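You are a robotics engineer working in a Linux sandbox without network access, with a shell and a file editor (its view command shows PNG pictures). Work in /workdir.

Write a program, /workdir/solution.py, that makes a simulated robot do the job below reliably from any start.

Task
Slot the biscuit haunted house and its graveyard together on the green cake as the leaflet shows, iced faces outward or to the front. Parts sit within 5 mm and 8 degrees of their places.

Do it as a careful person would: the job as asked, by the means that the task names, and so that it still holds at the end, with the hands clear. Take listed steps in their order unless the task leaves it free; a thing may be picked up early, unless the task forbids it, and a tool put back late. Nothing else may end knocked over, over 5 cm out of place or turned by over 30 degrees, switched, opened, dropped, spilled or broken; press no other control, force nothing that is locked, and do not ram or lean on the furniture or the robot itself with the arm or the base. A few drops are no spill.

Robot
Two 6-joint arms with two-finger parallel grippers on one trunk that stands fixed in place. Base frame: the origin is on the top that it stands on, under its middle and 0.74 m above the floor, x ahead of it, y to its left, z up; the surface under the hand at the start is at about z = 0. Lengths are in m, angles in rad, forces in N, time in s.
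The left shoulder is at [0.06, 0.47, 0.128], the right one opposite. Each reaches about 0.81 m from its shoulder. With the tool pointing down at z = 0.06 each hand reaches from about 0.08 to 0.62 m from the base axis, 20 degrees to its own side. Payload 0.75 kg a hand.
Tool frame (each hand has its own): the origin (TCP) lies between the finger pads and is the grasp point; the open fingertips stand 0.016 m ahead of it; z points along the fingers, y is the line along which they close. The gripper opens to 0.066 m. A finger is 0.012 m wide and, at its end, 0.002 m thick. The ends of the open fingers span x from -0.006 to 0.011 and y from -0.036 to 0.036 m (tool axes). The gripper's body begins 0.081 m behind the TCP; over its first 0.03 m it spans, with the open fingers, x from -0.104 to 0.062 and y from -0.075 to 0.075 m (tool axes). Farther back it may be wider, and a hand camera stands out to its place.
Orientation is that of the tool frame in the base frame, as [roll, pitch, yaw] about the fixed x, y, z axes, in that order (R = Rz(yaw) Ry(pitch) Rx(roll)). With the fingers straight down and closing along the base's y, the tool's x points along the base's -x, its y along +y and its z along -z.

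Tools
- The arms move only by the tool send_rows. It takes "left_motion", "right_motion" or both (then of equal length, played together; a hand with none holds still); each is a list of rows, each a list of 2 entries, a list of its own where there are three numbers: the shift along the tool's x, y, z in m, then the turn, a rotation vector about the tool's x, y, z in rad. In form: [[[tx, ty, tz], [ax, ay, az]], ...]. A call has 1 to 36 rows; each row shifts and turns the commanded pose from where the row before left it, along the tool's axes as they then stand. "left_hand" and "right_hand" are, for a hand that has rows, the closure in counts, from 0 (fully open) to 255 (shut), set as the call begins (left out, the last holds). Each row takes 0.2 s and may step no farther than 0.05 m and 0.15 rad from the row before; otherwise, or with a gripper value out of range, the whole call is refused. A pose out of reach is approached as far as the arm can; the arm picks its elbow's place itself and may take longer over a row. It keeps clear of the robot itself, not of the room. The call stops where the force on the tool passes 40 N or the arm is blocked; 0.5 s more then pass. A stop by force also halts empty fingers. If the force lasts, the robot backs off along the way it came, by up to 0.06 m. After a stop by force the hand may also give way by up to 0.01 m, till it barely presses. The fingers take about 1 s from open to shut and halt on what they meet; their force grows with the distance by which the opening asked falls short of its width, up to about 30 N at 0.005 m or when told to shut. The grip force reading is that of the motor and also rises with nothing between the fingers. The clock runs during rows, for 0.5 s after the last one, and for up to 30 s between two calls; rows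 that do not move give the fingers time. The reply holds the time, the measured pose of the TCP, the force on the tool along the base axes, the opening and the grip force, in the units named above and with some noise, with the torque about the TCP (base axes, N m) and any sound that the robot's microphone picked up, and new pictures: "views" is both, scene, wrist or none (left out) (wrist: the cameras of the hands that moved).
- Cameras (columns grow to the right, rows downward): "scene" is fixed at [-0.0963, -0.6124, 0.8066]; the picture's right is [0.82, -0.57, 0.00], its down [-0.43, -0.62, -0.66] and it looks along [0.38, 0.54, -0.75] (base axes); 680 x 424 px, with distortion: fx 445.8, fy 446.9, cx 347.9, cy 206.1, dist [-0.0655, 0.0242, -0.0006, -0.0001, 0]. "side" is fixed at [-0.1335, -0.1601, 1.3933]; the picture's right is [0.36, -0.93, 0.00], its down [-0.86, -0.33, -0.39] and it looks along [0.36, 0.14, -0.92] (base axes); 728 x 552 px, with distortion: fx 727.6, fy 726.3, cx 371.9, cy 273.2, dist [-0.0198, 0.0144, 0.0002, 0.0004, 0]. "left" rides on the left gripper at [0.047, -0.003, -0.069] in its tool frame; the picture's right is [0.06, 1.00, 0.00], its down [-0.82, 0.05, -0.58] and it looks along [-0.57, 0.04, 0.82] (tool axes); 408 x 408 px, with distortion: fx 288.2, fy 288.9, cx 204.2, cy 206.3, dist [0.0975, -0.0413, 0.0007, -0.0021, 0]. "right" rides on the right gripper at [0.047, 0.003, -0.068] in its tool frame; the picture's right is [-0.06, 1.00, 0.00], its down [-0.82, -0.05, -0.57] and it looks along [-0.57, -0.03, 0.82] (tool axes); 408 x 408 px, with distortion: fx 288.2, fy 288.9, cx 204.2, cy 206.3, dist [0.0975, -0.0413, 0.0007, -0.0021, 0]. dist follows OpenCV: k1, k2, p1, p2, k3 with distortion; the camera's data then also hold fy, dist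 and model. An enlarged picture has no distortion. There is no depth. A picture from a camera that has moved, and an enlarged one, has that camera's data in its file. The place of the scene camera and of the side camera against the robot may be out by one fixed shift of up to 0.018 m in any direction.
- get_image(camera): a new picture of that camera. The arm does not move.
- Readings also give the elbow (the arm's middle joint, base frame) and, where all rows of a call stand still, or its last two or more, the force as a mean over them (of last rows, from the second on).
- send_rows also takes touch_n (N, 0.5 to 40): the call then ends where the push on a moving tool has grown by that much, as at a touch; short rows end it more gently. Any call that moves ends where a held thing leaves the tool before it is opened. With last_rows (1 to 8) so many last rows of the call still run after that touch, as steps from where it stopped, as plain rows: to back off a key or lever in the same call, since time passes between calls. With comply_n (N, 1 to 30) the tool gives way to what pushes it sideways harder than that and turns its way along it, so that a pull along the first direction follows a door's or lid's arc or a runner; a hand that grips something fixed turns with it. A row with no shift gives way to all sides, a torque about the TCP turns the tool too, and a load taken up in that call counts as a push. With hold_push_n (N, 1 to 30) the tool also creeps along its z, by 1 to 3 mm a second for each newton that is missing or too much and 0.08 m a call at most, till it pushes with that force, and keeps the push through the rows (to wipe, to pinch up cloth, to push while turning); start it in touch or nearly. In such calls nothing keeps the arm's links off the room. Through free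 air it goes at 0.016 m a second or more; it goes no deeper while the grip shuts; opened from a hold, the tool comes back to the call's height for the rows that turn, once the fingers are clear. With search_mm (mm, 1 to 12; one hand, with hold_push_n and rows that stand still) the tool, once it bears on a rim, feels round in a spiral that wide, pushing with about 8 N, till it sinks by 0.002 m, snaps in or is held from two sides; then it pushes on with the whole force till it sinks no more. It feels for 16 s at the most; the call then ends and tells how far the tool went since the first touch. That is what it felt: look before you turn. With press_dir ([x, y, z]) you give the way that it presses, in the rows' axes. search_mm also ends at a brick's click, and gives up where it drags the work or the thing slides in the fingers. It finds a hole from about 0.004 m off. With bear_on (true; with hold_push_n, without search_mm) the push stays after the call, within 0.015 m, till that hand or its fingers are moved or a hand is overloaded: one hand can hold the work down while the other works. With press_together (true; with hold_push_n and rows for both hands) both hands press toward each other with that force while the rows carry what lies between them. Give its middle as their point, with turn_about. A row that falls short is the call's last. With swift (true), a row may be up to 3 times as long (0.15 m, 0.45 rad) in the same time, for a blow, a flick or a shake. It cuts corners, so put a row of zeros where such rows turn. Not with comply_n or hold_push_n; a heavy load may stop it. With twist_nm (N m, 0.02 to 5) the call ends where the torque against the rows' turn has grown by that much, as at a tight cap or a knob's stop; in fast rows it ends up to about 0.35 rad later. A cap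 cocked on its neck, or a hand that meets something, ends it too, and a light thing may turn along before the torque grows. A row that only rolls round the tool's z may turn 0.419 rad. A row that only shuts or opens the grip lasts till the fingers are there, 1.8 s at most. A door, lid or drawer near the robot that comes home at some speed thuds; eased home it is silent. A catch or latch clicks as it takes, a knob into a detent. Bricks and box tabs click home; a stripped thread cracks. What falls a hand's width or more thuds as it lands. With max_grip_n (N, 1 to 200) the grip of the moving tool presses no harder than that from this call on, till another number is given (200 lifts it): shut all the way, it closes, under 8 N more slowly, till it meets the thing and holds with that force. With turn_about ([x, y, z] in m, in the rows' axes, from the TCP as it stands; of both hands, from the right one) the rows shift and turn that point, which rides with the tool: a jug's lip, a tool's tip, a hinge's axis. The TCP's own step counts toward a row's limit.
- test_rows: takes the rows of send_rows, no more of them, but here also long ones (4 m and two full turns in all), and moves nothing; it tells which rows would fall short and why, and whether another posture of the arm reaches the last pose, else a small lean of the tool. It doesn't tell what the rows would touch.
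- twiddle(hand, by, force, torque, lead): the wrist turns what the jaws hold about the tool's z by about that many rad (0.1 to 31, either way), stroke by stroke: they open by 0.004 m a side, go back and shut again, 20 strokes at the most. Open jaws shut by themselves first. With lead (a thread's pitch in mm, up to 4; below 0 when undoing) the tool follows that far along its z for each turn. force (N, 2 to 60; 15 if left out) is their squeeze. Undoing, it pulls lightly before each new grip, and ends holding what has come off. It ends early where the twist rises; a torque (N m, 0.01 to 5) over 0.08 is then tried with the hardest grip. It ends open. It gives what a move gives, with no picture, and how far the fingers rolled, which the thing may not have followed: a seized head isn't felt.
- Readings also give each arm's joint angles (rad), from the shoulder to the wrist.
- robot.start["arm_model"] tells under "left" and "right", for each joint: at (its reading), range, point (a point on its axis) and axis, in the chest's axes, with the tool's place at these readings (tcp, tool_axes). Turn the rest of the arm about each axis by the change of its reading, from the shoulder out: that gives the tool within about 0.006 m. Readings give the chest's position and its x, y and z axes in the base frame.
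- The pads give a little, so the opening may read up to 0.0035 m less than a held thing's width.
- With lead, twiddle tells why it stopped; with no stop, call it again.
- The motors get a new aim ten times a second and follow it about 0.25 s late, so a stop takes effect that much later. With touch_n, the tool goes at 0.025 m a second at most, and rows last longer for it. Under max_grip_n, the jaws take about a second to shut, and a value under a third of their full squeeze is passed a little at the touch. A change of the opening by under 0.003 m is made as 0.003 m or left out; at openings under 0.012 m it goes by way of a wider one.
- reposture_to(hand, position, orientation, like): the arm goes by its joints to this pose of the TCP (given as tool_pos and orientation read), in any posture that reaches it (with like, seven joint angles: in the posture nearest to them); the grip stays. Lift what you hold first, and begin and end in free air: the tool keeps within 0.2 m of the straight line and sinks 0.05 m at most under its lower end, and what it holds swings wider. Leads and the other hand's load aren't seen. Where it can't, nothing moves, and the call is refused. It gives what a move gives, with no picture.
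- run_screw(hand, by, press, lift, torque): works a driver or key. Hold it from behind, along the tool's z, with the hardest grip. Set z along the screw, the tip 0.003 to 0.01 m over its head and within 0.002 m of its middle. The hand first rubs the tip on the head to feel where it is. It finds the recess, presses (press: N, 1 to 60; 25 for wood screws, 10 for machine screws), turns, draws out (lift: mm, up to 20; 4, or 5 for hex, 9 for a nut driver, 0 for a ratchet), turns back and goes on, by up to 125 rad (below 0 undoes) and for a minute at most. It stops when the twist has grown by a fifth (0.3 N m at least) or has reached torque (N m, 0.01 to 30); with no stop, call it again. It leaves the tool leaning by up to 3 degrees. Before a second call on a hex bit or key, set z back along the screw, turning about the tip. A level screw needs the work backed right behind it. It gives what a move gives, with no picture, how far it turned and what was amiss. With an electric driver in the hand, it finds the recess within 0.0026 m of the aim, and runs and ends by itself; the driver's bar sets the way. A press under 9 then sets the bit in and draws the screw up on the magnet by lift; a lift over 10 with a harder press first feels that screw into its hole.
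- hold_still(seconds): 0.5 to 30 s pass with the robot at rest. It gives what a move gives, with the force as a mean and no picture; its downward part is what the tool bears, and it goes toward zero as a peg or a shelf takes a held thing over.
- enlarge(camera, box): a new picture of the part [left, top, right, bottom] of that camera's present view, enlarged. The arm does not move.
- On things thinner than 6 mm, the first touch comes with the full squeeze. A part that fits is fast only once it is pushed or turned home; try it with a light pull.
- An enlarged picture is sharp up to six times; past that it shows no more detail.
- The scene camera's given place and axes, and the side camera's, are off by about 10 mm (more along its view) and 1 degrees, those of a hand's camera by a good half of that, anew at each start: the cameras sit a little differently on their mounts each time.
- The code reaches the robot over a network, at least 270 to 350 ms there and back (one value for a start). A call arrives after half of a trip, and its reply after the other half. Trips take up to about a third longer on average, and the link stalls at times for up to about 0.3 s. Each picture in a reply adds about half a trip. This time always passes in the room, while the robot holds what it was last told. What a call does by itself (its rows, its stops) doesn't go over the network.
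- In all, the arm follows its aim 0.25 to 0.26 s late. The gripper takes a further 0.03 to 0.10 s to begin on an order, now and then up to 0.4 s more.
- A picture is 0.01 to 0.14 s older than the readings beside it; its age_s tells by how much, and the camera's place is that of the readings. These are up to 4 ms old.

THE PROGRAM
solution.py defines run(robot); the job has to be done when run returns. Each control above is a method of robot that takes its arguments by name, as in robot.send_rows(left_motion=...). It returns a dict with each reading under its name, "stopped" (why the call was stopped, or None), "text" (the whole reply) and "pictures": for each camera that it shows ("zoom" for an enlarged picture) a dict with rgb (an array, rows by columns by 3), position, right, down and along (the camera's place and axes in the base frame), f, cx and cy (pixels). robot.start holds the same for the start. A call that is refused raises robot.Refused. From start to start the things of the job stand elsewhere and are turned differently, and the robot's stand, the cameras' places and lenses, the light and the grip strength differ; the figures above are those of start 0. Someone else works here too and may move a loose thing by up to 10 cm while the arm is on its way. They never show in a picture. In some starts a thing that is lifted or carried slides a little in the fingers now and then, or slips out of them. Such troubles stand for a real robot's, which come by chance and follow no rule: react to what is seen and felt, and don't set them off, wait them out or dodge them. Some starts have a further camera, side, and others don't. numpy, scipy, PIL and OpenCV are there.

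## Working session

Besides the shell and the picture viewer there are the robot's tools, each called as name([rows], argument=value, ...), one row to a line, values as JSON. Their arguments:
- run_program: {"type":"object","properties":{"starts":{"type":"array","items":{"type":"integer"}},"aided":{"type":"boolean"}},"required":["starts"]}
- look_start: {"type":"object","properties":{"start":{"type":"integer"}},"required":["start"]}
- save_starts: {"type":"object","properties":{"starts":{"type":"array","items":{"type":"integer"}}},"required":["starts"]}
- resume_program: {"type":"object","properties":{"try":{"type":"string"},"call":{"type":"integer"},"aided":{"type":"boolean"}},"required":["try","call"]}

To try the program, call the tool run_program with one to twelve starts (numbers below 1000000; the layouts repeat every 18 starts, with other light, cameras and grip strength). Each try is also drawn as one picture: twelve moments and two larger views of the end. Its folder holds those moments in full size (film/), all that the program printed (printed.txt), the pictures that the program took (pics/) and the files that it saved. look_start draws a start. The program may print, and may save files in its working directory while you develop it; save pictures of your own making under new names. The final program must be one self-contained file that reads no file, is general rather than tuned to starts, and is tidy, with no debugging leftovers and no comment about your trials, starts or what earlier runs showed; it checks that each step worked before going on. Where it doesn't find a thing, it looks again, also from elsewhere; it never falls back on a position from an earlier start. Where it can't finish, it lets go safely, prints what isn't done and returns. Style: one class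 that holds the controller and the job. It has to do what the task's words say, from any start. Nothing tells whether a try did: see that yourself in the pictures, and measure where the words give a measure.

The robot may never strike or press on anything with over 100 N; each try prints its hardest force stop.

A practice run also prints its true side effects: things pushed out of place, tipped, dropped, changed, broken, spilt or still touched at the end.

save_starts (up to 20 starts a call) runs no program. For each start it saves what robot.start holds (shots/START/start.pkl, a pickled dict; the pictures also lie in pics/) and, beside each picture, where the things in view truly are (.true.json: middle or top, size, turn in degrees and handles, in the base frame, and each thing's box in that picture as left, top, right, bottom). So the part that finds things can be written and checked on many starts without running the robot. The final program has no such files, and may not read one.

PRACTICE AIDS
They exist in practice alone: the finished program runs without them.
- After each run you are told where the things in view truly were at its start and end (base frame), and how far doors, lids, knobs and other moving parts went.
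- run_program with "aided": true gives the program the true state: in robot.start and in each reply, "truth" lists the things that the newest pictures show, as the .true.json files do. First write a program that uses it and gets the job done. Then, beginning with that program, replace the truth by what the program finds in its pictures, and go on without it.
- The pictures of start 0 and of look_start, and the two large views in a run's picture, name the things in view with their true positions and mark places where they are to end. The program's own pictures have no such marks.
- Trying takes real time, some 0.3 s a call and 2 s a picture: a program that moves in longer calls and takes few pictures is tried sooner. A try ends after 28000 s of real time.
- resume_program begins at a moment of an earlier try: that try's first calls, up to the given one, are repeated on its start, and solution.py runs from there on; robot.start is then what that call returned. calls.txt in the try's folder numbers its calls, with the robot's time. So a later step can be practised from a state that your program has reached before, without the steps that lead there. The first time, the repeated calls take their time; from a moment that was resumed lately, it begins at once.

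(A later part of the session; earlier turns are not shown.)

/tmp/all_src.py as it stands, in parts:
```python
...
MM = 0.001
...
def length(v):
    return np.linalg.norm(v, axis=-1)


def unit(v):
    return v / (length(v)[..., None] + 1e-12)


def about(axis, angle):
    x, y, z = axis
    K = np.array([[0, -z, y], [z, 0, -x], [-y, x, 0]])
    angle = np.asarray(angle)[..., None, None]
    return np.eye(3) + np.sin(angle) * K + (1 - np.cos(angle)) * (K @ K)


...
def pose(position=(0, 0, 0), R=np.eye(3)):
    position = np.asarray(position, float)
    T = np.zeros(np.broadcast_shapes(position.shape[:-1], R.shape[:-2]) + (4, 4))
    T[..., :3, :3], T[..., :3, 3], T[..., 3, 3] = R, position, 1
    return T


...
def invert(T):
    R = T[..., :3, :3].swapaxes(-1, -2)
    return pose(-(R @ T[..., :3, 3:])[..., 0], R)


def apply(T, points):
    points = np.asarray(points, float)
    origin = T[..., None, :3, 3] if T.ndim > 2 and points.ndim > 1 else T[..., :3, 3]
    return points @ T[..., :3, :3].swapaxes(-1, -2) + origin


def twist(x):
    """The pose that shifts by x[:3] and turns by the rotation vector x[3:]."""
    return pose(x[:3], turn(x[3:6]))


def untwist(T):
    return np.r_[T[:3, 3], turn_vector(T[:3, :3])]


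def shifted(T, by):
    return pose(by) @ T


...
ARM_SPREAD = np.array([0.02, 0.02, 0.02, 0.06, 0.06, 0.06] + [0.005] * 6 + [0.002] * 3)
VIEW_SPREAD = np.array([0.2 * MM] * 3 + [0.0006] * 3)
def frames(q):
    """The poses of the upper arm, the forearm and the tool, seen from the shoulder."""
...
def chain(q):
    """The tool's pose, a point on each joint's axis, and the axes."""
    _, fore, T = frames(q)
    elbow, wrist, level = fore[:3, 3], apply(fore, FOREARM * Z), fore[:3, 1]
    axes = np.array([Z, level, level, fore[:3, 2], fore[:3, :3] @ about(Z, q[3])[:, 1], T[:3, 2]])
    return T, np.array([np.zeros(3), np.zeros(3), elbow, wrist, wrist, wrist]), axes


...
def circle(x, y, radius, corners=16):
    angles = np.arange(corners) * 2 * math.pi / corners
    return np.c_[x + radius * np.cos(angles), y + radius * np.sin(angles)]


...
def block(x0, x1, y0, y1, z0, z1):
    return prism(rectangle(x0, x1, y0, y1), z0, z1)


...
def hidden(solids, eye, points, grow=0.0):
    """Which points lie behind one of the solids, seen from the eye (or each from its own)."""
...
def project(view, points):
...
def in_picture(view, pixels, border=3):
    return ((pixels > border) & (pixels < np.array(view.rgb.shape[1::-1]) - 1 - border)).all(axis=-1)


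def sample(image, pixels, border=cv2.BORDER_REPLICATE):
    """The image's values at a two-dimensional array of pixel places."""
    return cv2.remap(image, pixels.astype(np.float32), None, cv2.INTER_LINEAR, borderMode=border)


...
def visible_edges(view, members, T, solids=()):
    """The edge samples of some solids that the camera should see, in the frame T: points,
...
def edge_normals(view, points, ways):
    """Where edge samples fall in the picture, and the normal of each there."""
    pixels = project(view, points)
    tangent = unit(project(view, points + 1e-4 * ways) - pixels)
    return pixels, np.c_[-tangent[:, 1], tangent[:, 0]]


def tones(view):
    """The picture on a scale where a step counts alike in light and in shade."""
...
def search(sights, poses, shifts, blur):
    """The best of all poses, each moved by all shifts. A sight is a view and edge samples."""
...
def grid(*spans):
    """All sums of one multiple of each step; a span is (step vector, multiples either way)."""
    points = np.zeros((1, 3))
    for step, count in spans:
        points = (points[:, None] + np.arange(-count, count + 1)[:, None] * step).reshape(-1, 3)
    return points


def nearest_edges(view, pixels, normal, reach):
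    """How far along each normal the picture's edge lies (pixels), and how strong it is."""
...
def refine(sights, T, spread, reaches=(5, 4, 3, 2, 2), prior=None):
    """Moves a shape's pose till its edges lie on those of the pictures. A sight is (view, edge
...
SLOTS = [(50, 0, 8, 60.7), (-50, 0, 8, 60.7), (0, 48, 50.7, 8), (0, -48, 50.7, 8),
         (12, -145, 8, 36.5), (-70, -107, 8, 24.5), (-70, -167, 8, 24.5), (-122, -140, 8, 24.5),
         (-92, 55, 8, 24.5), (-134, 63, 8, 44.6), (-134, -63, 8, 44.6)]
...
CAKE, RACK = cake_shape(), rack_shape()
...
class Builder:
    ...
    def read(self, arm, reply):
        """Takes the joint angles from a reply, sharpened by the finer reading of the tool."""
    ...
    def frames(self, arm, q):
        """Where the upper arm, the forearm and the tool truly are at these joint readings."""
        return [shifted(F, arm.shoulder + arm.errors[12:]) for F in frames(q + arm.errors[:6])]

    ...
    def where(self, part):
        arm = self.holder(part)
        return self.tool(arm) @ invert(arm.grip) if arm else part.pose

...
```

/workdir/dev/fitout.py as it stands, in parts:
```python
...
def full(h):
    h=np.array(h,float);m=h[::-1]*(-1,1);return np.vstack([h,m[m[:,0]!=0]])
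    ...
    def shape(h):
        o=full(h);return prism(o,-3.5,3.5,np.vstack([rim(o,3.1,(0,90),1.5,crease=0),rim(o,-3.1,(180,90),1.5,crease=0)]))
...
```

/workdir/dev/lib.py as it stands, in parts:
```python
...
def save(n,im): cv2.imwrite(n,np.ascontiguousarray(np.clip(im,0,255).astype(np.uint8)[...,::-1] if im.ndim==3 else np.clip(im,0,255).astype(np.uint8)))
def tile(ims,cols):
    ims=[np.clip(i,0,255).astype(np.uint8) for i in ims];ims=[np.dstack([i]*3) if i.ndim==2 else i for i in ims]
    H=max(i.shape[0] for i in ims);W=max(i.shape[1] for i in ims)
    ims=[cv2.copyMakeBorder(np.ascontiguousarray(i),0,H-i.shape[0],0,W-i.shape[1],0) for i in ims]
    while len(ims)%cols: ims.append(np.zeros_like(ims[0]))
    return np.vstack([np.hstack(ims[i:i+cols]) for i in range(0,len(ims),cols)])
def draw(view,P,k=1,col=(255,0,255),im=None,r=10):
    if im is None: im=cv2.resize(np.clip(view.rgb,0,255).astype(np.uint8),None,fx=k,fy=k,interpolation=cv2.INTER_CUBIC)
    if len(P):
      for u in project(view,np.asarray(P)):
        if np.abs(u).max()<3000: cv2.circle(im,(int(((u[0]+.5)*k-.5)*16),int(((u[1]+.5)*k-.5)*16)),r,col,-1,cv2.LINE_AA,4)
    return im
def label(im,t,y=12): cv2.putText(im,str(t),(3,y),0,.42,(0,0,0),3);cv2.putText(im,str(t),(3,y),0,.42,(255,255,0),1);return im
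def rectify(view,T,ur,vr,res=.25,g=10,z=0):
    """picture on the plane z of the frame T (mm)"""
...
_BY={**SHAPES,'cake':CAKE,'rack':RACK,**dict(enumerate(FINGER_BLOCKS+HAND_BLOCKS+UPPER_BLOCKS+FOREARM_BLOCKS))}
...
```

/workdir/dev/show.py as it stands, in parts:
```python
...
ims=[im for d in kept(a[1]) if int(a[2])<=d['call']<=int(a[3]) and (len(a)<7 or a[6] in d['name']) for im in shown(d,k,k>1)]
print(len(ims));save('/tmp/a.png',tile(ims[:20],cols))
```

run_program(starts=[0,4,16])

```text
start 0: the program ran to its end; ended at 786 s after 217 calls; force stops 0; side effects: none; picture: runs/038_start0/film.png
truly, at the start (base frame, m): gingerbread house front middle [0.432, 0.345, 0.078], turned -91.0 degrees; gingerbread side wall middle [0.283, 0.41, 0.047], turned -91.0 degrees; gingerbread side wall middle [0.281, 0.286, 0.047], turned -91.0 degrees; split tree biscuit middle [0.358, 0.406, 0.057], turned -91.0 degrees; pointed tree biscuit middle [0.356, 0.286, 0.055], turned -91.0 degrees; ghost biscuit middle [0.211, 0.257, 0.041], turned -91.0 degrees; gravestone biscuit middle [0.214, 0.445, 0.035], turned -91.0 degrees; gravestone biscuit middle [0.213, 0.383, 0.035], turned -91.0 degrees; gravestone biscuit middle [0.212, 0.321, 0.035], turned -91.0 degrees; plain gingerbread gable middle [0.45, -0.32, 0.078], turned -90.0 degrees; bat biscuit middle [0.285, -0.32, 0.041], turned -90.0 degrees; roof biscuit middle [0.34, -0.32, 0.053], turned -90.0 degrees; roof biscuit middle [0.395, -0.32, 0.053], turned -90.0 degrees; sugar pumpkin middle [0.304, -0.503, 0.023], turned -19.0 degrees; fence biscuit middle [0.23, -0.235, 0.032], turned -90.0 degrees; fence biscuit middle [0.23, -0.328, 0.032], turned -90.0 degrees
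truly, at the end (base frame, m): gingerbread house front middle [0.432, 0.345, 0.078], turned -91.0 degrees; gingerbread side wall middle [0.283, 0.41, 0.047], turned -91.0 degrees; gingerbread side wall middle [0.281, 0.286, 0.047], turned -91.0 degrees; split tree biscuit middle [0.358, 0.406, 0.057], turned -91.0 degrees; pointed tree biscuit middle [0.356, 0.286, 0.055], turned -91.0 degrees; ghost biscuit middle [0.211, 0.257, 0.041], turned -91.0 degrees; gravestone biscuit middle [0.214, 0.445, 0.035], turned -91.0 degrees; gravestone biscuit middle [0.213, 0.383, 0.035], turned -91.0 degrees; gravestone biscuit middle [0.212, 0.321, 0.035], turned -91.0 degrees; plain gingerbread gable middle [0.45, -0.32, 0.078], turned -90.0 degrees; bat biscuit middle [0.285, -0.32, 0.041], turned -90.0 degrees; roof biscuit middle [0.34, -0.32, 0.053], turned -90.0 degrees; roof biscuit middle [0.395, -0.32, 0.053], turned -90.0 degrees; sugar pumpkin middle [0.304, -0.503, 0.023], turned -19.0 degrees; fence biscuit middle [0.23, -0.235, 0.032], turned -90.0 degrees; fence biscuit middle [0.23, -0.328, 0.032], turned -90.0 degrees
calls 217 pics 88 robot s 481 all s 494 cpu 14

start 4: the program ran to its end; ended at 767 s after 217 calls; force stops 0; side effects: none; picture: runs/038_start4/film.png
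truly, at the start (base frame, m): gingerbread house front middle [0.44, 0.359, 0.078], turned -90.0 degrees; gingerbread side wall middle [0.29, 0.421, 0.047], turned -90.0 degrees; gingerbread side wall middle [0.29, 0.297, 0.047], turned -90.0 degrees; split tree biscuit middle [0.365, 0.419, 0.057], turned -90.0 degrees; pointed tree biscuit middle [0.365, 0.299, 0.055], turned -90.0 degrees; ghost biscuit middle [0.22, 0.267, 0.041], turned -90.0 degrees; gravestone biscuit middle [0.22, 0.455, 0.035], turned -90.0 degrees; gravestone biscuit middle [0.22, 0.393, 0.035], turned -90.0 degrees; gravestone biscuit middle [0.22, 0.331, 0.035], turned -90.0 degrees; plain gingerbread gable middle [0.45, -0.27, 0.078], turned -90.0 degrees; bat biscuit middle [0.285, -0.27, 0.041], turned -90.0 degrees; roof biscuit middle [0.34, -0.27, 0.053], turned -90.0 degrees; roof biscuit middle [0.395, -0.27, 0.053], turned -90.0 degrees; sugar pumpkin middle [0.225, -0.46, 0.023], turned 39.0 degrees; fence biscuit middle [0.23, -0.185, 0.032], turned -90.0 degrees; fence biscuit middle [0.23, -0.278, 0.032], turned -90.0 degrees
truly, at the end (base frame, m): gingerbread house front middle [0.44, 0.359, 0.078], turned -90.0 degrees; gingerbread side wall middle [0.29, 0.421, 0.047], turned -90.0 degrees; gingerbread side wall middle [0.29, 0.297, 0.047], turned -90.0 degrees; split tree biscuit middle [0.365, 0.419, 0.057], turned -90.0 degrees; pointed tree biscuit middle [0.365, 0.299, 0.055], turned -90.0 degrees; ghost biscuit middle [0.22, 0.267, 0.041], turned -90.0 degrees; gravestone biscuit middle [0.22, 0.455, 0.035], turned -90.0 degrees; gravestone biscuit middle [0.22, 0.393, 0.035], turned -90.0 degrees; gravestone biscuit middle [0.22, 0.331, 0.035], turned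 -90.0 degrees; plain gingerbread gable middle [0.45, -0.27, 0.078], turned -90.0 degrees; bat biscuit middle [0.285, -0.27, 0.041], turned -90.0 degrees; roof biscuit middle [0.34, -0.27, 0.053], turned -90.0 degrees; roof biscuit middle [0.395, -0.27, 0.053], turned -90.0 degrees; sugar pumpkin middle [0.225, -0.46, 0.023], turned 39.0 degrees; fence biscuit middle [0.23, -0.185, 0.032], turned -90.0 degrees; fence biscuit middle [0.23, -0.278, 0.032], turned -90.0 degrees
calls 217 pics 88 robot s 466 all s 480 cpu 14

start 16: the program ran to its end; ended at 785 s after 222 calls; force stops 0; side effects: none; picture: runs/038_start16/film.png
truly, at the start (base frame, m): gingerbread house front middle [0.433, 0.497, 0.078], turned -92.0 degrees; gingerbread side wall middle [0.286, 0.565, 0.047], turned -92.0 degrees; gingerbread side wall middle [0.28, 0.441, 0.047], turned -92.0 degrees; split tree biscuit middle [0.361, 0.56, 0.057], turned -92.0 degrees; pointed tree biscuit middle [0.355, 0.44, 0.055], turned -92.0 degrees; ghost biscuit middle [0.209, 0.414, 0.041], turned -92.0 degrees; gravestone biscuit middle [0.217, 0.602, 0.035], turned -92.0 degrees; gravestone biscuit middle [0.215, 0.54, 0.035], turned -92.0 degrees; gravestone biscuit middle [0.212, 0.478, 0.035], turned -92.0 degrees; plain gingerbread gable middle [0.431, -0.166, 0.078], turned -93.0 degrees; bat biscuit middle [0.266, -0.159, 0.041], turned -93.0 degrees; roof biscuit middle [0.321, -0.161, 0.053], turned -93.0 degrees; roof biscuit middle [0.376, -0.164, 0.053], turned -93.0 degrees; sugar pumpkin middle [0.319, -0.308, 0.012], turned 38.0 degrees; fence biscuit middle [0.215, -0.071, 0.032], turned -93.0 degrees; fence biscuit middle [0.211, -0.164, 0.032], turned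 -93.0 degrees
truly, at the end (base frame, m): gingerbread house front middle [0.433, 0.497, 0.078], turned -92.0 degrees; gingerbread side wall middle [0.286, 0.565, 0.047], turned -92.0 degrees; gingerbread side wall middle [0.28, 0.441, 0.047], turned -92.0 degrees; split tree biscuit middle [0.361, 0.56, 0.057], turned -92.0 degrees; pointed tree biscuit middle [0.355, 0.44, 0.055], turned -92.0 degrees; ghost biscuit middle [0.209, 0.414, 0.041], turned -92.0 degrees; gravestone biscuit middle [0.217, 0.602, 0.035], turned -92.0 degrees; gravestone biscuit middle [0.215, 0.54, 0.035], turned -92.0 degrees; gravestone biscuit middle [0.212, 0.478, 0.035], turned -92.0 degrees; plain gingerbread gable middle [0.431, -0.166, 0.078], turned -93.0 degrees; bat biscuit middle [0.266, -0.159, 0.041], turned -93.0 degrees; roof biscuit middle [0.321, -0.161, 0.053], turned -93.0 degrees; roof biscuit middle [0.376, -0.164, 0.053], turned -93.0 degrees; sugar pumpkin middle [0.319, -0.308, 0.012], turned 38.0 degrees; fence biscuit middle [0.215, -0.071, 0.032], turned -93.0 degrees; fence biscuit middle [0.211, -0.164, 0.032], turned -93.0 degrees
calls 222 pics 88 robot s 483 all s 496 cpu 14
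```

```bash
cd /workdir/dev; cat > c1.py <<'E'
from lib import *
from lib import _BY
out={}
for s in (0,4,16):
    base,D=pickle.load(open(f'../runs/038_start{s}/cal.pkl','rb'))
    T=base['cake'];solids=[(_BY[n],U) for n,U in base['things']][1:]
    S=[(n,q,c,w,None) for n,q,c,w in base['first']];E=[]
    for d in D:
        v=Record(**d);v.rgb=cv2.imdecode(d['png'],1).astype(np.float32);v.vague=[(_BY[n],U) for n,U in d['vague']]
        e=visible_edges(v,[(CAKE,T)],T,solids)
        F=search([(v,e)],[T],grid((v.pose[:3,0]*MM,8),(v.pose[:3,1]*MM,8)),1.5)
        for r in ((5,4,3,2),(3,2,2)):
            fit=refine([(v,visible_edges(v,[(CAKE,F)],F,solids))],F,[.004]*3+[.02]*3,r);F=fit.pose
        if fit.support<.65 or fit.count<100: print('poor',s,round(fit.support,2),fit.count);continue
        cam=invert(F)@v.pose;R,p=cam[:3,:3],cam[:3,3]
        to=np.block([[R,np.cross(np.eye(3),p)@R],[np.zeros((3,3)),R]])
        cov=3*np.linalg.inv(to.T@fit.information@to+np.eye(6))
        S.append((d['arm'],d['joints'],cam,np.linalg.inv(cov+np.diag(VIEW_SPREAD**2)),d['aim']))
        P=apply(v.pose,np.array([0,-.05,.2]));E.append((apply(F@invert(T),P)-P)*1e3)
    E=np.array(E);print(s,len(E),'rms',E.std(0),'mean',E.mean(0),'max',length(E).max().round(1),np.sort(length(E))[::6])
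    out[s]=(base,S)
pickle.dump(out,open('c1.pkl','wb'))
E
python c1.py
```

```text
poor 0 0.62 221
poor 0 0.63 215
poor 0 0.68 94
poor 0 0.56 173
poor 0 0.56 206
poor 0 0.56 273
poor 0 0.6 309
poor 0 0.59 279
poor 0 0.64 229
poor 0 0.59 211
poor 0 0.58 107
poor 0 0.62 185
poor 0 0.55 231
poor 0 0.57 188
poor 0 0.71 86
poor 0 0.56 151
poor 0 0.62 255
poor 0 0.59 256
poor 0 0.94 88
0 53 rms [0.71 0.76 1.12] mean [-0.33 -0.16  1.16] max 4.6 [0.2  0.68 0.77 0.97 1.2  1.39 1.91 2.59 3.5 ]
poor 4 0.63 232
poor 4 0.65 225
poor 4 0.66 90
poor 4 0.62 181
poor 4 0.61 263
poor 4 0.64 144
poor 4 0.65 240
poor 4 0.64 229
poor 4 0.64 219
poor 4 0.61 175
poor 4 0.65 179
poor 4 0.59 137
poor 4 0.58 210
poor 4 0.63 252
poor 4 0.55 191
poor 4 0.53 122
poor 4 0.76 83
poor 4 0.6 184
poor 4 0.54 167
poor 4 0.64 286
4 52 rms [1.08 0.75 0.86] mean [-0.03 -0.39  0.72] max 3.2 [0.37 0.88 1.25 1.45 1.59 1.81 2.   2.14 2.64]
poor 16 0.63 215
poor 16 0.61 165
poor 16 0.63 174
poor 16 0.59 249
poor 16 0.61 191
poor 16 0.56 248
poor 16 0.63 208
poor 16 0.62 169
poor 16 0.63 216
poor 16 0.63 189
poor 16 0.65 194
poor 16 0.61 226
poor 16 0.65 203
16 59 rms [0.61 0.73 1.07] mean [ 0.   -0.46  1.  ] max 3.4 [0.17 0.64 0.76 0.88 1.04 1.17 1.62 2.08 2.89 3.2 ]
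```

```bash
cd /workdir/dev; cat > c2.py <<'E'
from lib import *
from lib import _BY
base,D=pickle.load(open(f'../runs/038_start4/cal.pkl','rb'))
T=base['cake'];solids=[(_BY[n],U) for n,U in base['things']][1:];ims=[]
for d in D:
        v=Record(**d);v.rgb=cv2.imdecode(d['png'],1).astype(np.float32);v.vague=[(_BY[n],U) for n,U in d['vague']]
        e=visible_edges(v,[(CAKE,T)],T,solids)
        F=search([(v,e)],[T],grid((v.pose[:3,0]*MM,8),(v.pose[:3,1]*MM,8)),1.5)
        for r in ((5,4,3,2),(3,2,2)):
            e=visible_edges(v,[(CAKE,F)],F,solids);fit=refine([(v,e)],F,[.004]*3+[.02]*3,r);F=fit.pose
        if fit.support<.62:
            P=apply(F,e[0]);px,n=edge_normals(v,P,e[1]@F[:3,:3].T);o,s=nearest_edges(v,px,n,2)
            ok=(abs(o)<1)&(s>.03)
            im=draw(v,P[ok],2,(0,255,255),r=12);im=draw(v,P[~ok],2,(255,0,0),im,r=16);ims.append(label(im,round(fit.support,2))[:600])
            if len(ims)==4:break
save('/tmp/a.png',tile(ims,2))
E
python c2.py
```

```text
(no output)
```

View /tmp/a.png

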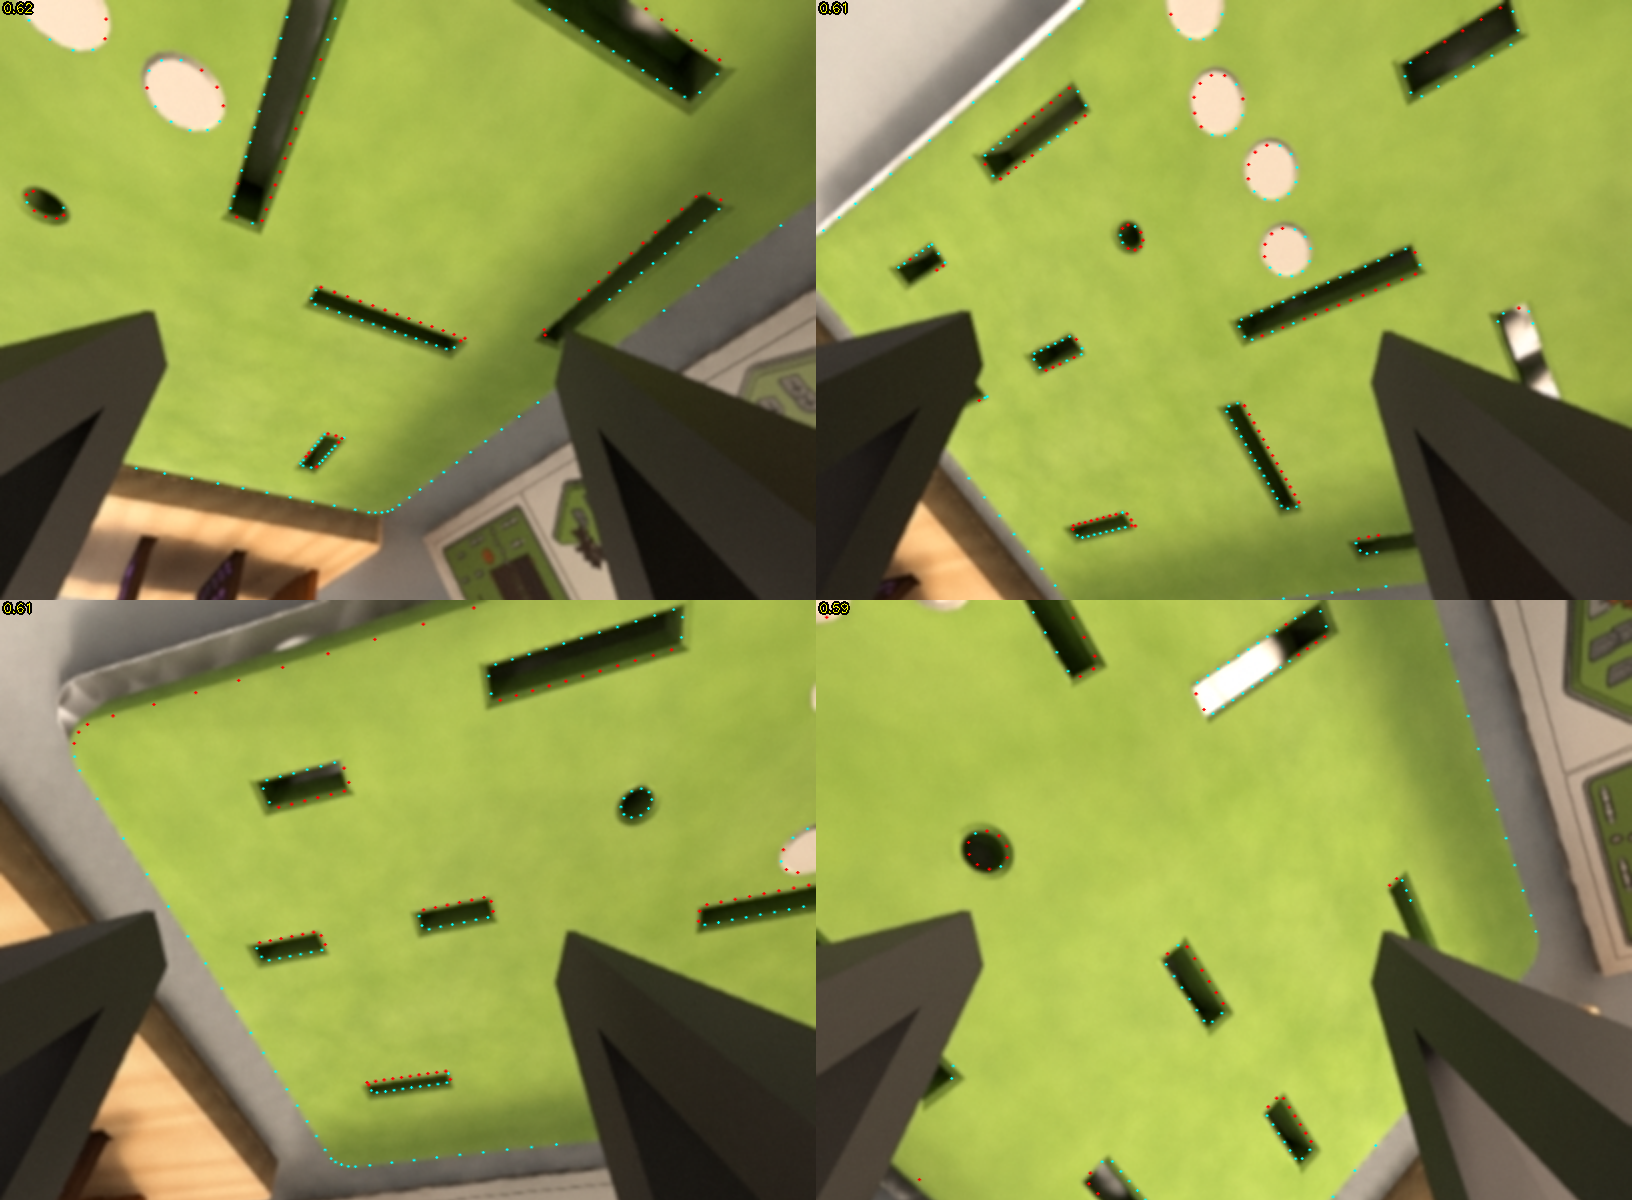

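```bash
cd /workdir/dev; cat > c2.py <<'E'
from lib import *
from lib import _BY
ims=[]
for s in (0,4,16):
    base,D=pickle.load(open(f'../runs/038_start{s}/cal.pkl','rb'))
    T=base['cake'];n=0
    for d in D[::2]:
        v=Record(**d);v.rgb=cv2.imdecode(d['png'],1).astype(np.float32);v.vague=[(_BY[n],U) for n,U in d['vague']]
        S=[(x,y) for x,y,a,b in SLOTS if b==24.5]
        P=apply(T,np.c_[np.array(S)*MM,np.zeros(len(S))]);px=project(v,P)
        ok=in_picture(v,px,40)&~hidden(v.vague,v.pose[:3,3],P,.015)
        dist=np.where(ok,length(P-v.pose[:3,3]),9);k=dist.argmin()
        if dist[k]<.24 and n<16:
            n+=1;e=unit(v.pose[:3,3]-P[k]);x,y=S[k]
            im=rectify(v,T,(x-10,x+10),(y-18,y+18),.2,0)
            ims.append(label(label(im,f'{np.degrees(np.arcsin(e[2])):.0f} {dist[k]*1e3:.0f}'),f'{np.degrees(np.arctan2(e[1],e[0])):.0f}',175))
    while len(ims)%16: ims.append(ims[0]*0)
save('/tmp/a.png',tile(ims,16))
E
python c2.py
```

```text
(no output)
```

View /tmp/a.png

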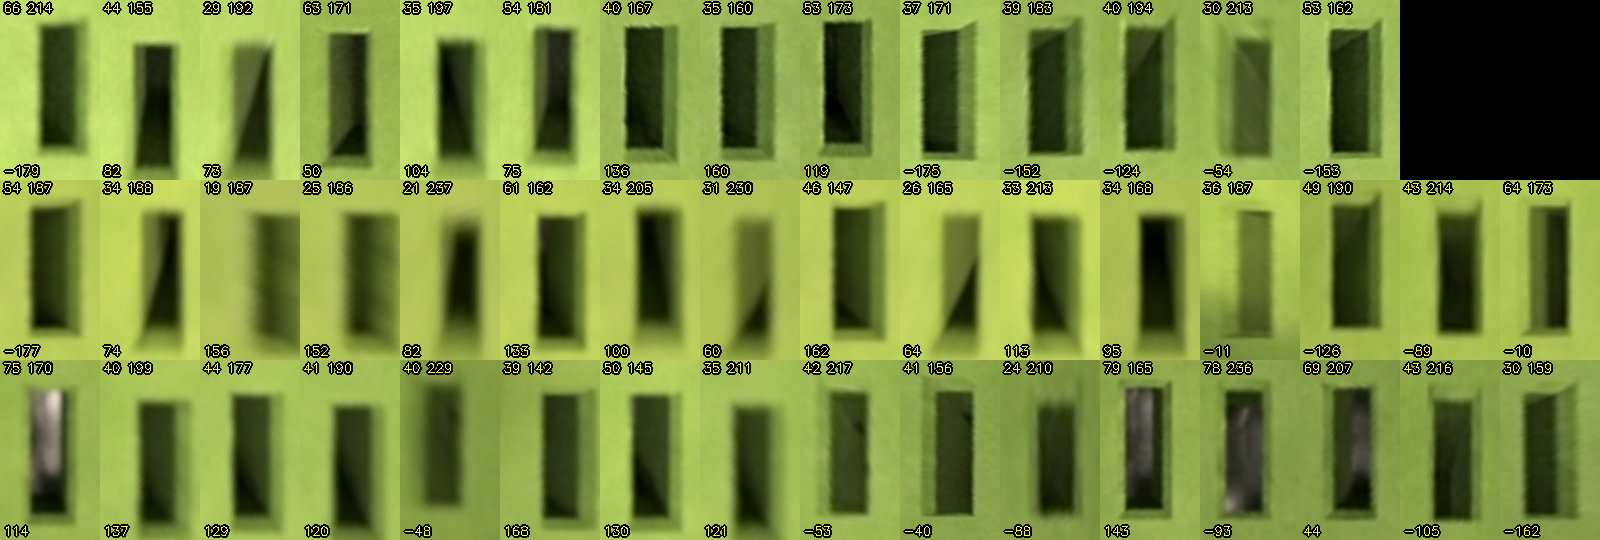

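```bash
cd /workdir/dev; sed -i 's/fit.support<.65 or/fit.support<.55 or/; s/print(.poor.,s,round(fit.support,2),fit.count);//' c1.py; python c1.py; cat > c3.py <<'E'
from lib import *
from scipy.optimize import least_squares
out=pickle.load(open('c1.pkl','rb'))
def torque(q):
    T, points, axes = chain(q)
    masses = ((0.8, 2, 0.65 * points[2]), (0.75, 3, 0.4 * points[2] + 0.6 * points[3]),(0.9, 6, points[3] + 0.1 * T[:3, 2] - 0.015 * T[:3, 0]))
    t = np.zeros(6)
    for mass, c, centre in masses:
        lever, a = centre - points[:c], axes[:c]
        t[:c] += 9.81 * mass * (a[:, 1] * lever[:, 0] - a[:, 0] * lever[:, 1])
    return t
def feats(q,aim,kind):
    t=torque(q);F=[]
    if 'g' in kind: F.append(t*np.array([0,.004,.004,.02,.02,.05]))
    if 'b' in kind: F.append(np.tanh(t/np.array([1,.1,.1,.05,.05,.02]))*.005)
    if 's' in kind: F.append(q*.01)
    if 'c' in kind: F+= [np.sin(q)*.005,np.cos(q)*.005]
    return np.array(F).reshape(-1,6)
for kind in sys.argv[1:]:
  for s,(base,S) in out.items():
    for k,name in enumerate(('left','right')):
        D=[d for d in S if d[0]==name];Fs=np.array([feats(d[1],d[4],kind) for d in D]);Q=np.array([d[1] for d in D]);L=[np.linalg.cholesky(d[3]).T for d in D]
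        def miss(x):
            e=x[:15]*ARM_SPREAD;dq=(Fs*x[15:].reshape(-1,6)).sum(1)
            C=shifted(frames(Q+e[:6]+dq)[2],base['shoulder'][k]+e[12:])@base['mount'][k]@twist(e[6:12])
            return np.array([untwist(invert(base['cake']@d[2])@c) for d,c in zip(D,C)])
        r=least_squares(lambda x:np.r_[np.concatenate([l@m for l,m in zip(L,miss(x))]),x],np.r_[base['errors'][k]/ARM_SPREAD,np.zeros(Fs.shape[1]*6)],loss='soft_l1',f_scale=2)
        m=miss(r.x);P=m[:,:3]+np.cross(m[:,3:],[0,-.05,.2])
        print(kind,s,name,len(D),'chi',np.sqrt((r.fun[:6*len(D)]**2).mean()).round(2),'err',P.std(0)*1e3,'rot',m[:,3:].std(0)*1e3,r.x[15:].round(1))
E
python c3.py n g b s
```

```text
0 68 rms [0.84 0.8  1.07] mean [-0.39 -0.16  1.25] max 4.6 [0.2  0.68 0.77 0.88 1.03 1.29 1.52 1.91 2.43 2.67 3.36 4.51]
4 67 rms [1.12 0.84 0.85] mean [ 0.2  -0.33  0.77] max 3.2 [0.37 0.88 1.22 1.36 1.47 1.71 1.82 1.98 2.09 2.21 2.64 3.15]
16 72 rms [0.63 0.76 1.06] mean [-0.02 -0.43  1.16] max 3.4 [0.17 0.64 0.76 0.88 1.04 1.17 1.62 1.89 2.06 2.45 2.91 3.2 ]
n 0 left 40 chi 1.89 err [0.6  0.71 1.03] rot [7.87 6.8  3.61] []
n 0 right 42 chi 1.26 err [0.47 0.46 0.47] rot [4.43 5.82 3.22] []
n 4 left 38 chi 1.69 err [0.74 0.85 0.69] rot [6.08 6.52 4.28] []
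n 4 right 43 chi 1.49 err [0.51 0.6  0.61] rot [5.61 6.39 2.89] []
n 16 left 43 chi 1.85 err [0.77 0.43 0.87] rot [5.69 6.13 4.38] []
n 16 right 43 chi 1.19 err [0.28 0.35 0.38] rot [4.85 4.84 2.6 ] []
g 0 left 40 chi 1.82 err [0.56 0.73 0.98] rot [7.56 6.55 3.53] [ 0.   0.1 -0.6 -0.1  0.  -0.2]
g 0 right 42 chi 1.23 err [0.46 0.47 0.46] rot [4.3  5.47 3.22] [ 0.  -0.  -0.1 -0.1 -0.1 -0.2]
g 4 left 38 chi 1.61 err [0.65 0.84 0.68] rot [5.96 6.2  4.26] [ 0.   0.1 -0.5  0.1  0.  -0.3]
g 4 right 43 chi 1.43 err [0.5  0.6  0.61] rot [5.55 5.78 2.7 ] [ 0.   0.  -0.2 -0.   0.  -0.6]
g 16 left 43 chi 1.63 err [0.63 0.45 0.82] rot [4.49 5.4  4.36] [ 0.   0.1 -0.5 -0.2 -0.2 -0.5]
g 16 right 43 chi 1.13 err [0.27 0.36 0.38] rot [4.6  4.61 2.58] [-0.   0.  -0.4 -0.1 -0.  -0.4]
b 0 left 40 chi 1.88 err [0.6  0.7  1.04] rot [7.81 6.66 3.62] [ 0.   0.  -0.1 -0.  -0.1 -0.1]
b 0 right 42 chi 1.24 err [0.48 0.46 0.46] rot [4.31 5.57 3.25] [-0.  -0.   0.  -0.1 -0.1 -0.1]
b 4 left 38 chi 1.68 err [0.71 0.84 0.71] rot [6.07 6.35 4.34] [-0.   0.  -0.2 -0.  -0.1 -0.2]
b 4 right 43 chi 1.45 err [0.51 0.58 0.62] rot [5.55 5.78 2.81] [-0.   0.  -0.1 -0.1 -0.  -0.3]
b 16 left 43 chi 1.74 err [0.76 0.43 0.9 ] rot [5.26 5.54 4.48] [-0.  -0.  -0.1 -0.2 -0.2 -0.3]
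b 16 right 43 chi 1.14 err [0.28 0.35 0.38] rot [4.72 4.61 2.54] [-0.  -0.   0.  -0.1 -0.1 -0.2]
s 0 left 40 chi 1.84 err [0.59 0.67 0.94] rot [7.74 6.7  3.51] [ 0.   0.4  0.3 -0.   0.2 -0. ]
s 0 right 42 chi 1.23 err [0.46 0.45 0.44] rot [4.3  5.68 3.23] [0.1 0.2 0.2 0.1 0.2 0. ]
s 4 left 38 chi 1.61 err [0.64 0.83 0.67] rot [6.13 6.45 4.08] [-0.2  0.2  0.2 -0.1 -0.  -0. ]
s 4 right 43 chi 1.46 err [0.49 0.56 0.6 ] rot [5.44 6.14 3.04] [ 0.2  0.3  0.2  0.1  0.2 -0. ]
s 16 left 43 chi 1.69 err [0.66 0.44 0.75] rot [4.92 5.85 4.12] [-0.1  0.5  0.5  0.1  0.5 -0. ]
s 16 right 43 chi 1.16 err [0.28 0.35 0.36] rot [4.69 4.77 2.61] [ 0.1  0.1  0.2  0.1  0.1 -0. ]
```

```bash
cd /workdir/dev; cat > c4.py <<'E'
from lib import *
from lib import _BY
import matplotlib; matplotlib.use('Agg'); import matplotlib.pyplot as plt
fig,ax=plt.subplots(3,4,figsize=(17,11))
out=pickle.load(open('c1.pkl','rb'))
for row,s in enumerate((0,4,16)):
    base,D=pickle.load(open(f'../runs/038_start{s}/cal.pkl','rb'));T=base['cake'];S=out[s][1]
    solids=[(_BY[n],U) for n,U in base['things']][1:];R=[[],[],[],[]]
    for d in D:
        m=[x for x in S if np.allclose(x[1],d['joints'])]
        if not m: continue
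        v=Record(**d);v.rgb=cv2.imdecode(d['png'],1).astype(np.float32);v.vague=[(_BY[n],U) for n,U in d['vague']]
        v.pose=m[0][2];eye=v.pose[:3,3];vag=[(a,invert(T)@U) for a,U in v.vague+solids]
        items=[(0,np.array([x,y,0])*MM,X if a==8 else Y,6) for x,y,a,b in SLOTS]+[(1,np.array([x,y,0])*MM+sg*(max(a,b)/2-4)*MM*(Y if a==8 else X),sg*(Y if a==8 else X),2) for x,y,a,b in SLOTS for sg in(1,-1)]
        items+=[(2,np.array([-68-22*k,3 if k%2 else -3,0])*MM,unit(eye*(1,1,0)-np.array([-68-22*k,0,0])*MM)@about(Z,an),1) for k in range(4) for an in (0,1.2,-1.2)]
        items+=[(3,np.array(p)*MM,u,8) for p,u in (((-150.5,0,0),-X),((-150.5,-100,0),-X),((70.5,90,0),X),((70.5,-100,0),X),((-40,109.7,0),Y),((-40,-199.5,0),-Y))]
        for kind,c,u,hw in items:
            if length(eye-c)>.23: continue
            t=np.arange(-13,13.01,.1);w=np.cross(Z,u)
            P=c+t[:,None,None]*MM*u+np.linspace(-hw,hw,7)[None,:,None]*MM*w;px=project(v,P)
            if not in_picture(v,px).all() or hidden(vag,eye,P[::30].reshape(-1,3),.003).any(): continue
            pr=sample(tones(v),px).mean(1);g=length(pr[6:]-pr[:-6]);tt=t[3:-3]
            cot=((eye-c)@u)/(eye-c)[2]
            for i in range(4,len(g)-4):
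                if g[i]==g[i-4:i+5].max() and g[i]>.03:
                    sg=np.sign(tt[i]) if kind in(0,2) else 1
                    R[kind].append((cot*sg,tt[i]*sg,g[i]))
    for k in range(4):
        r=np.array(R[k]);ax[row,k].scatter(r[:,0],r[:,1],s=r[:,2]*40,alpha=.5,linewidths=0);ax[row,k].set_xlim(-2.2,2.2);ax[row,k].set_ylim(*[(1,8),(1,8),(4,11),(-4,4)][k]);ax[row,k].grid();ax[row,k].set_title(['side','end','stone','outline'][k])
plt.tight_layout();plt.savefig('/tmp/a.png',dpi=85)
E
python c4.py
```

```text
Traceback (most recent call last):
  File "/workdir/dev/c4.py", line 3, in <module>
    import matplotlib; matplotlib.use('Agg'); import matplotlib.pyplot as plt
    ^^^^^^^^^^^^^^^^^
ModuleNotFoundError: No module named 'matplotlib'
```

View /tmp/a.png

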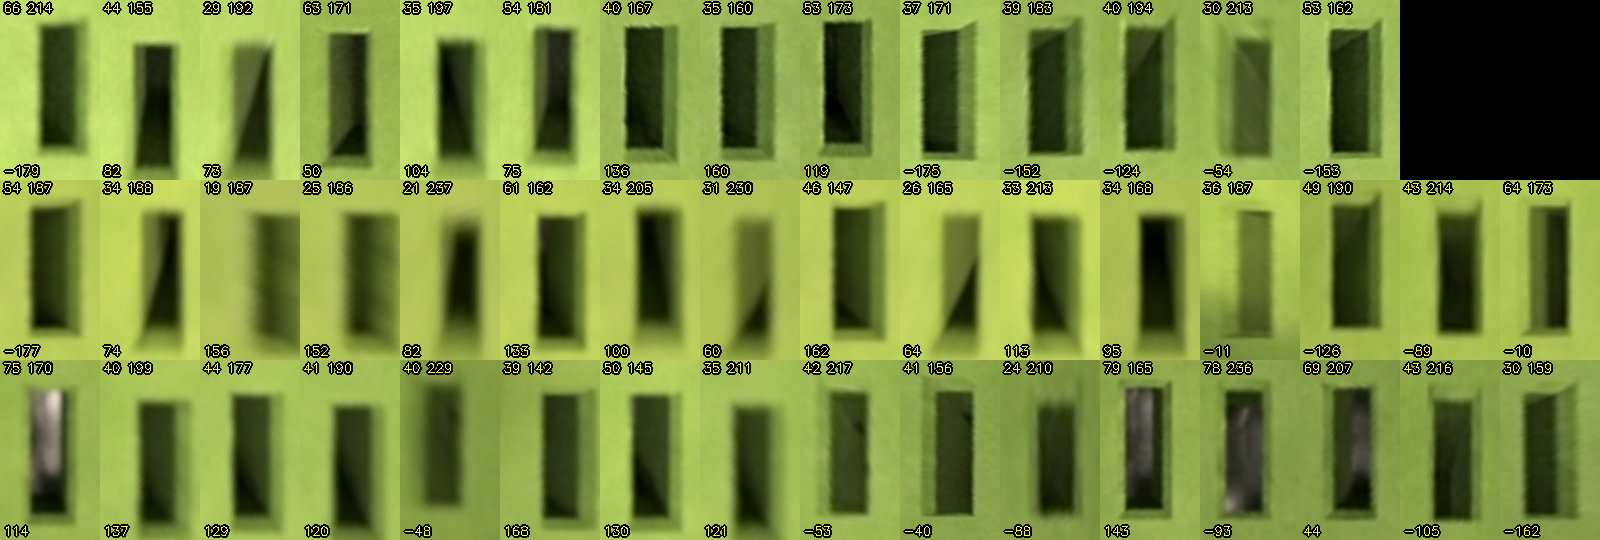

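```bash
cd /workdir/dev; cat >> lib.py <<'E'
def scatter(r,xr,yr,title='',size=(400,330),im=None,col=(0,0,200)):
    W,H=size
    f=lambda x,y:(int((x-xr[0])/(xr[1]-xr[0])*W),int((yr[1]-y)/(yr[1]-yr[0])*H))
    if im is None:
        im=np.full((H,W,3),255,np.uint8)
        for rg,k in ((xr,0),(yr,1)):
            st=10**np.floor(np.log10((rg[1]-rg[0])/2.5))
            for t in np.arange(np.ceil(rg[0]/st)*st,rg[1],st):
                a,b=(f(t,yr[0]),f(t,yr[1])) if k==0 else (f(xr[0],t),f(xr[1],t));cv2.line(im,a,b,(210,210,210));cv2.putText(im,f'{t:g}'[:5],(a[0]+2,a[1]-3),0,.35,(0,0,0))
    for p in r: cv2.circle(im,tuple(16*np.array(f(p[0],p[1]))),int(16*(p[2] if len(p)>2 else 1.5)),col,-1,cv2.LINE_AA,4)
    return label(im,title)
E
python - <<'E'
s=open('c4.py').read()
s=s.replace("import matplotlib; matplotlib.use('Agg'); import matplotlib.pyplot as plt\nfig,ax=plt.subplots(3,4,figsize=(17,11))\n","ims=[]\n")
s=s[:s.index("        r=np.array(R[k])")]+"        r=np.array(R[k]);r[:,2]=np.sqrt(r[:,2])*3;ims.append(scatter(r,(-2.2,2.2),[(1,8),(1,8),(4,11),(-4,4)][k],['side','end','stone','outline'][k]))\nsave('/tmp/a.png',tile(ims,4))\n"
open('c4.py','w').write(s)
E
python c4.py
```

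```text
(no output)
```

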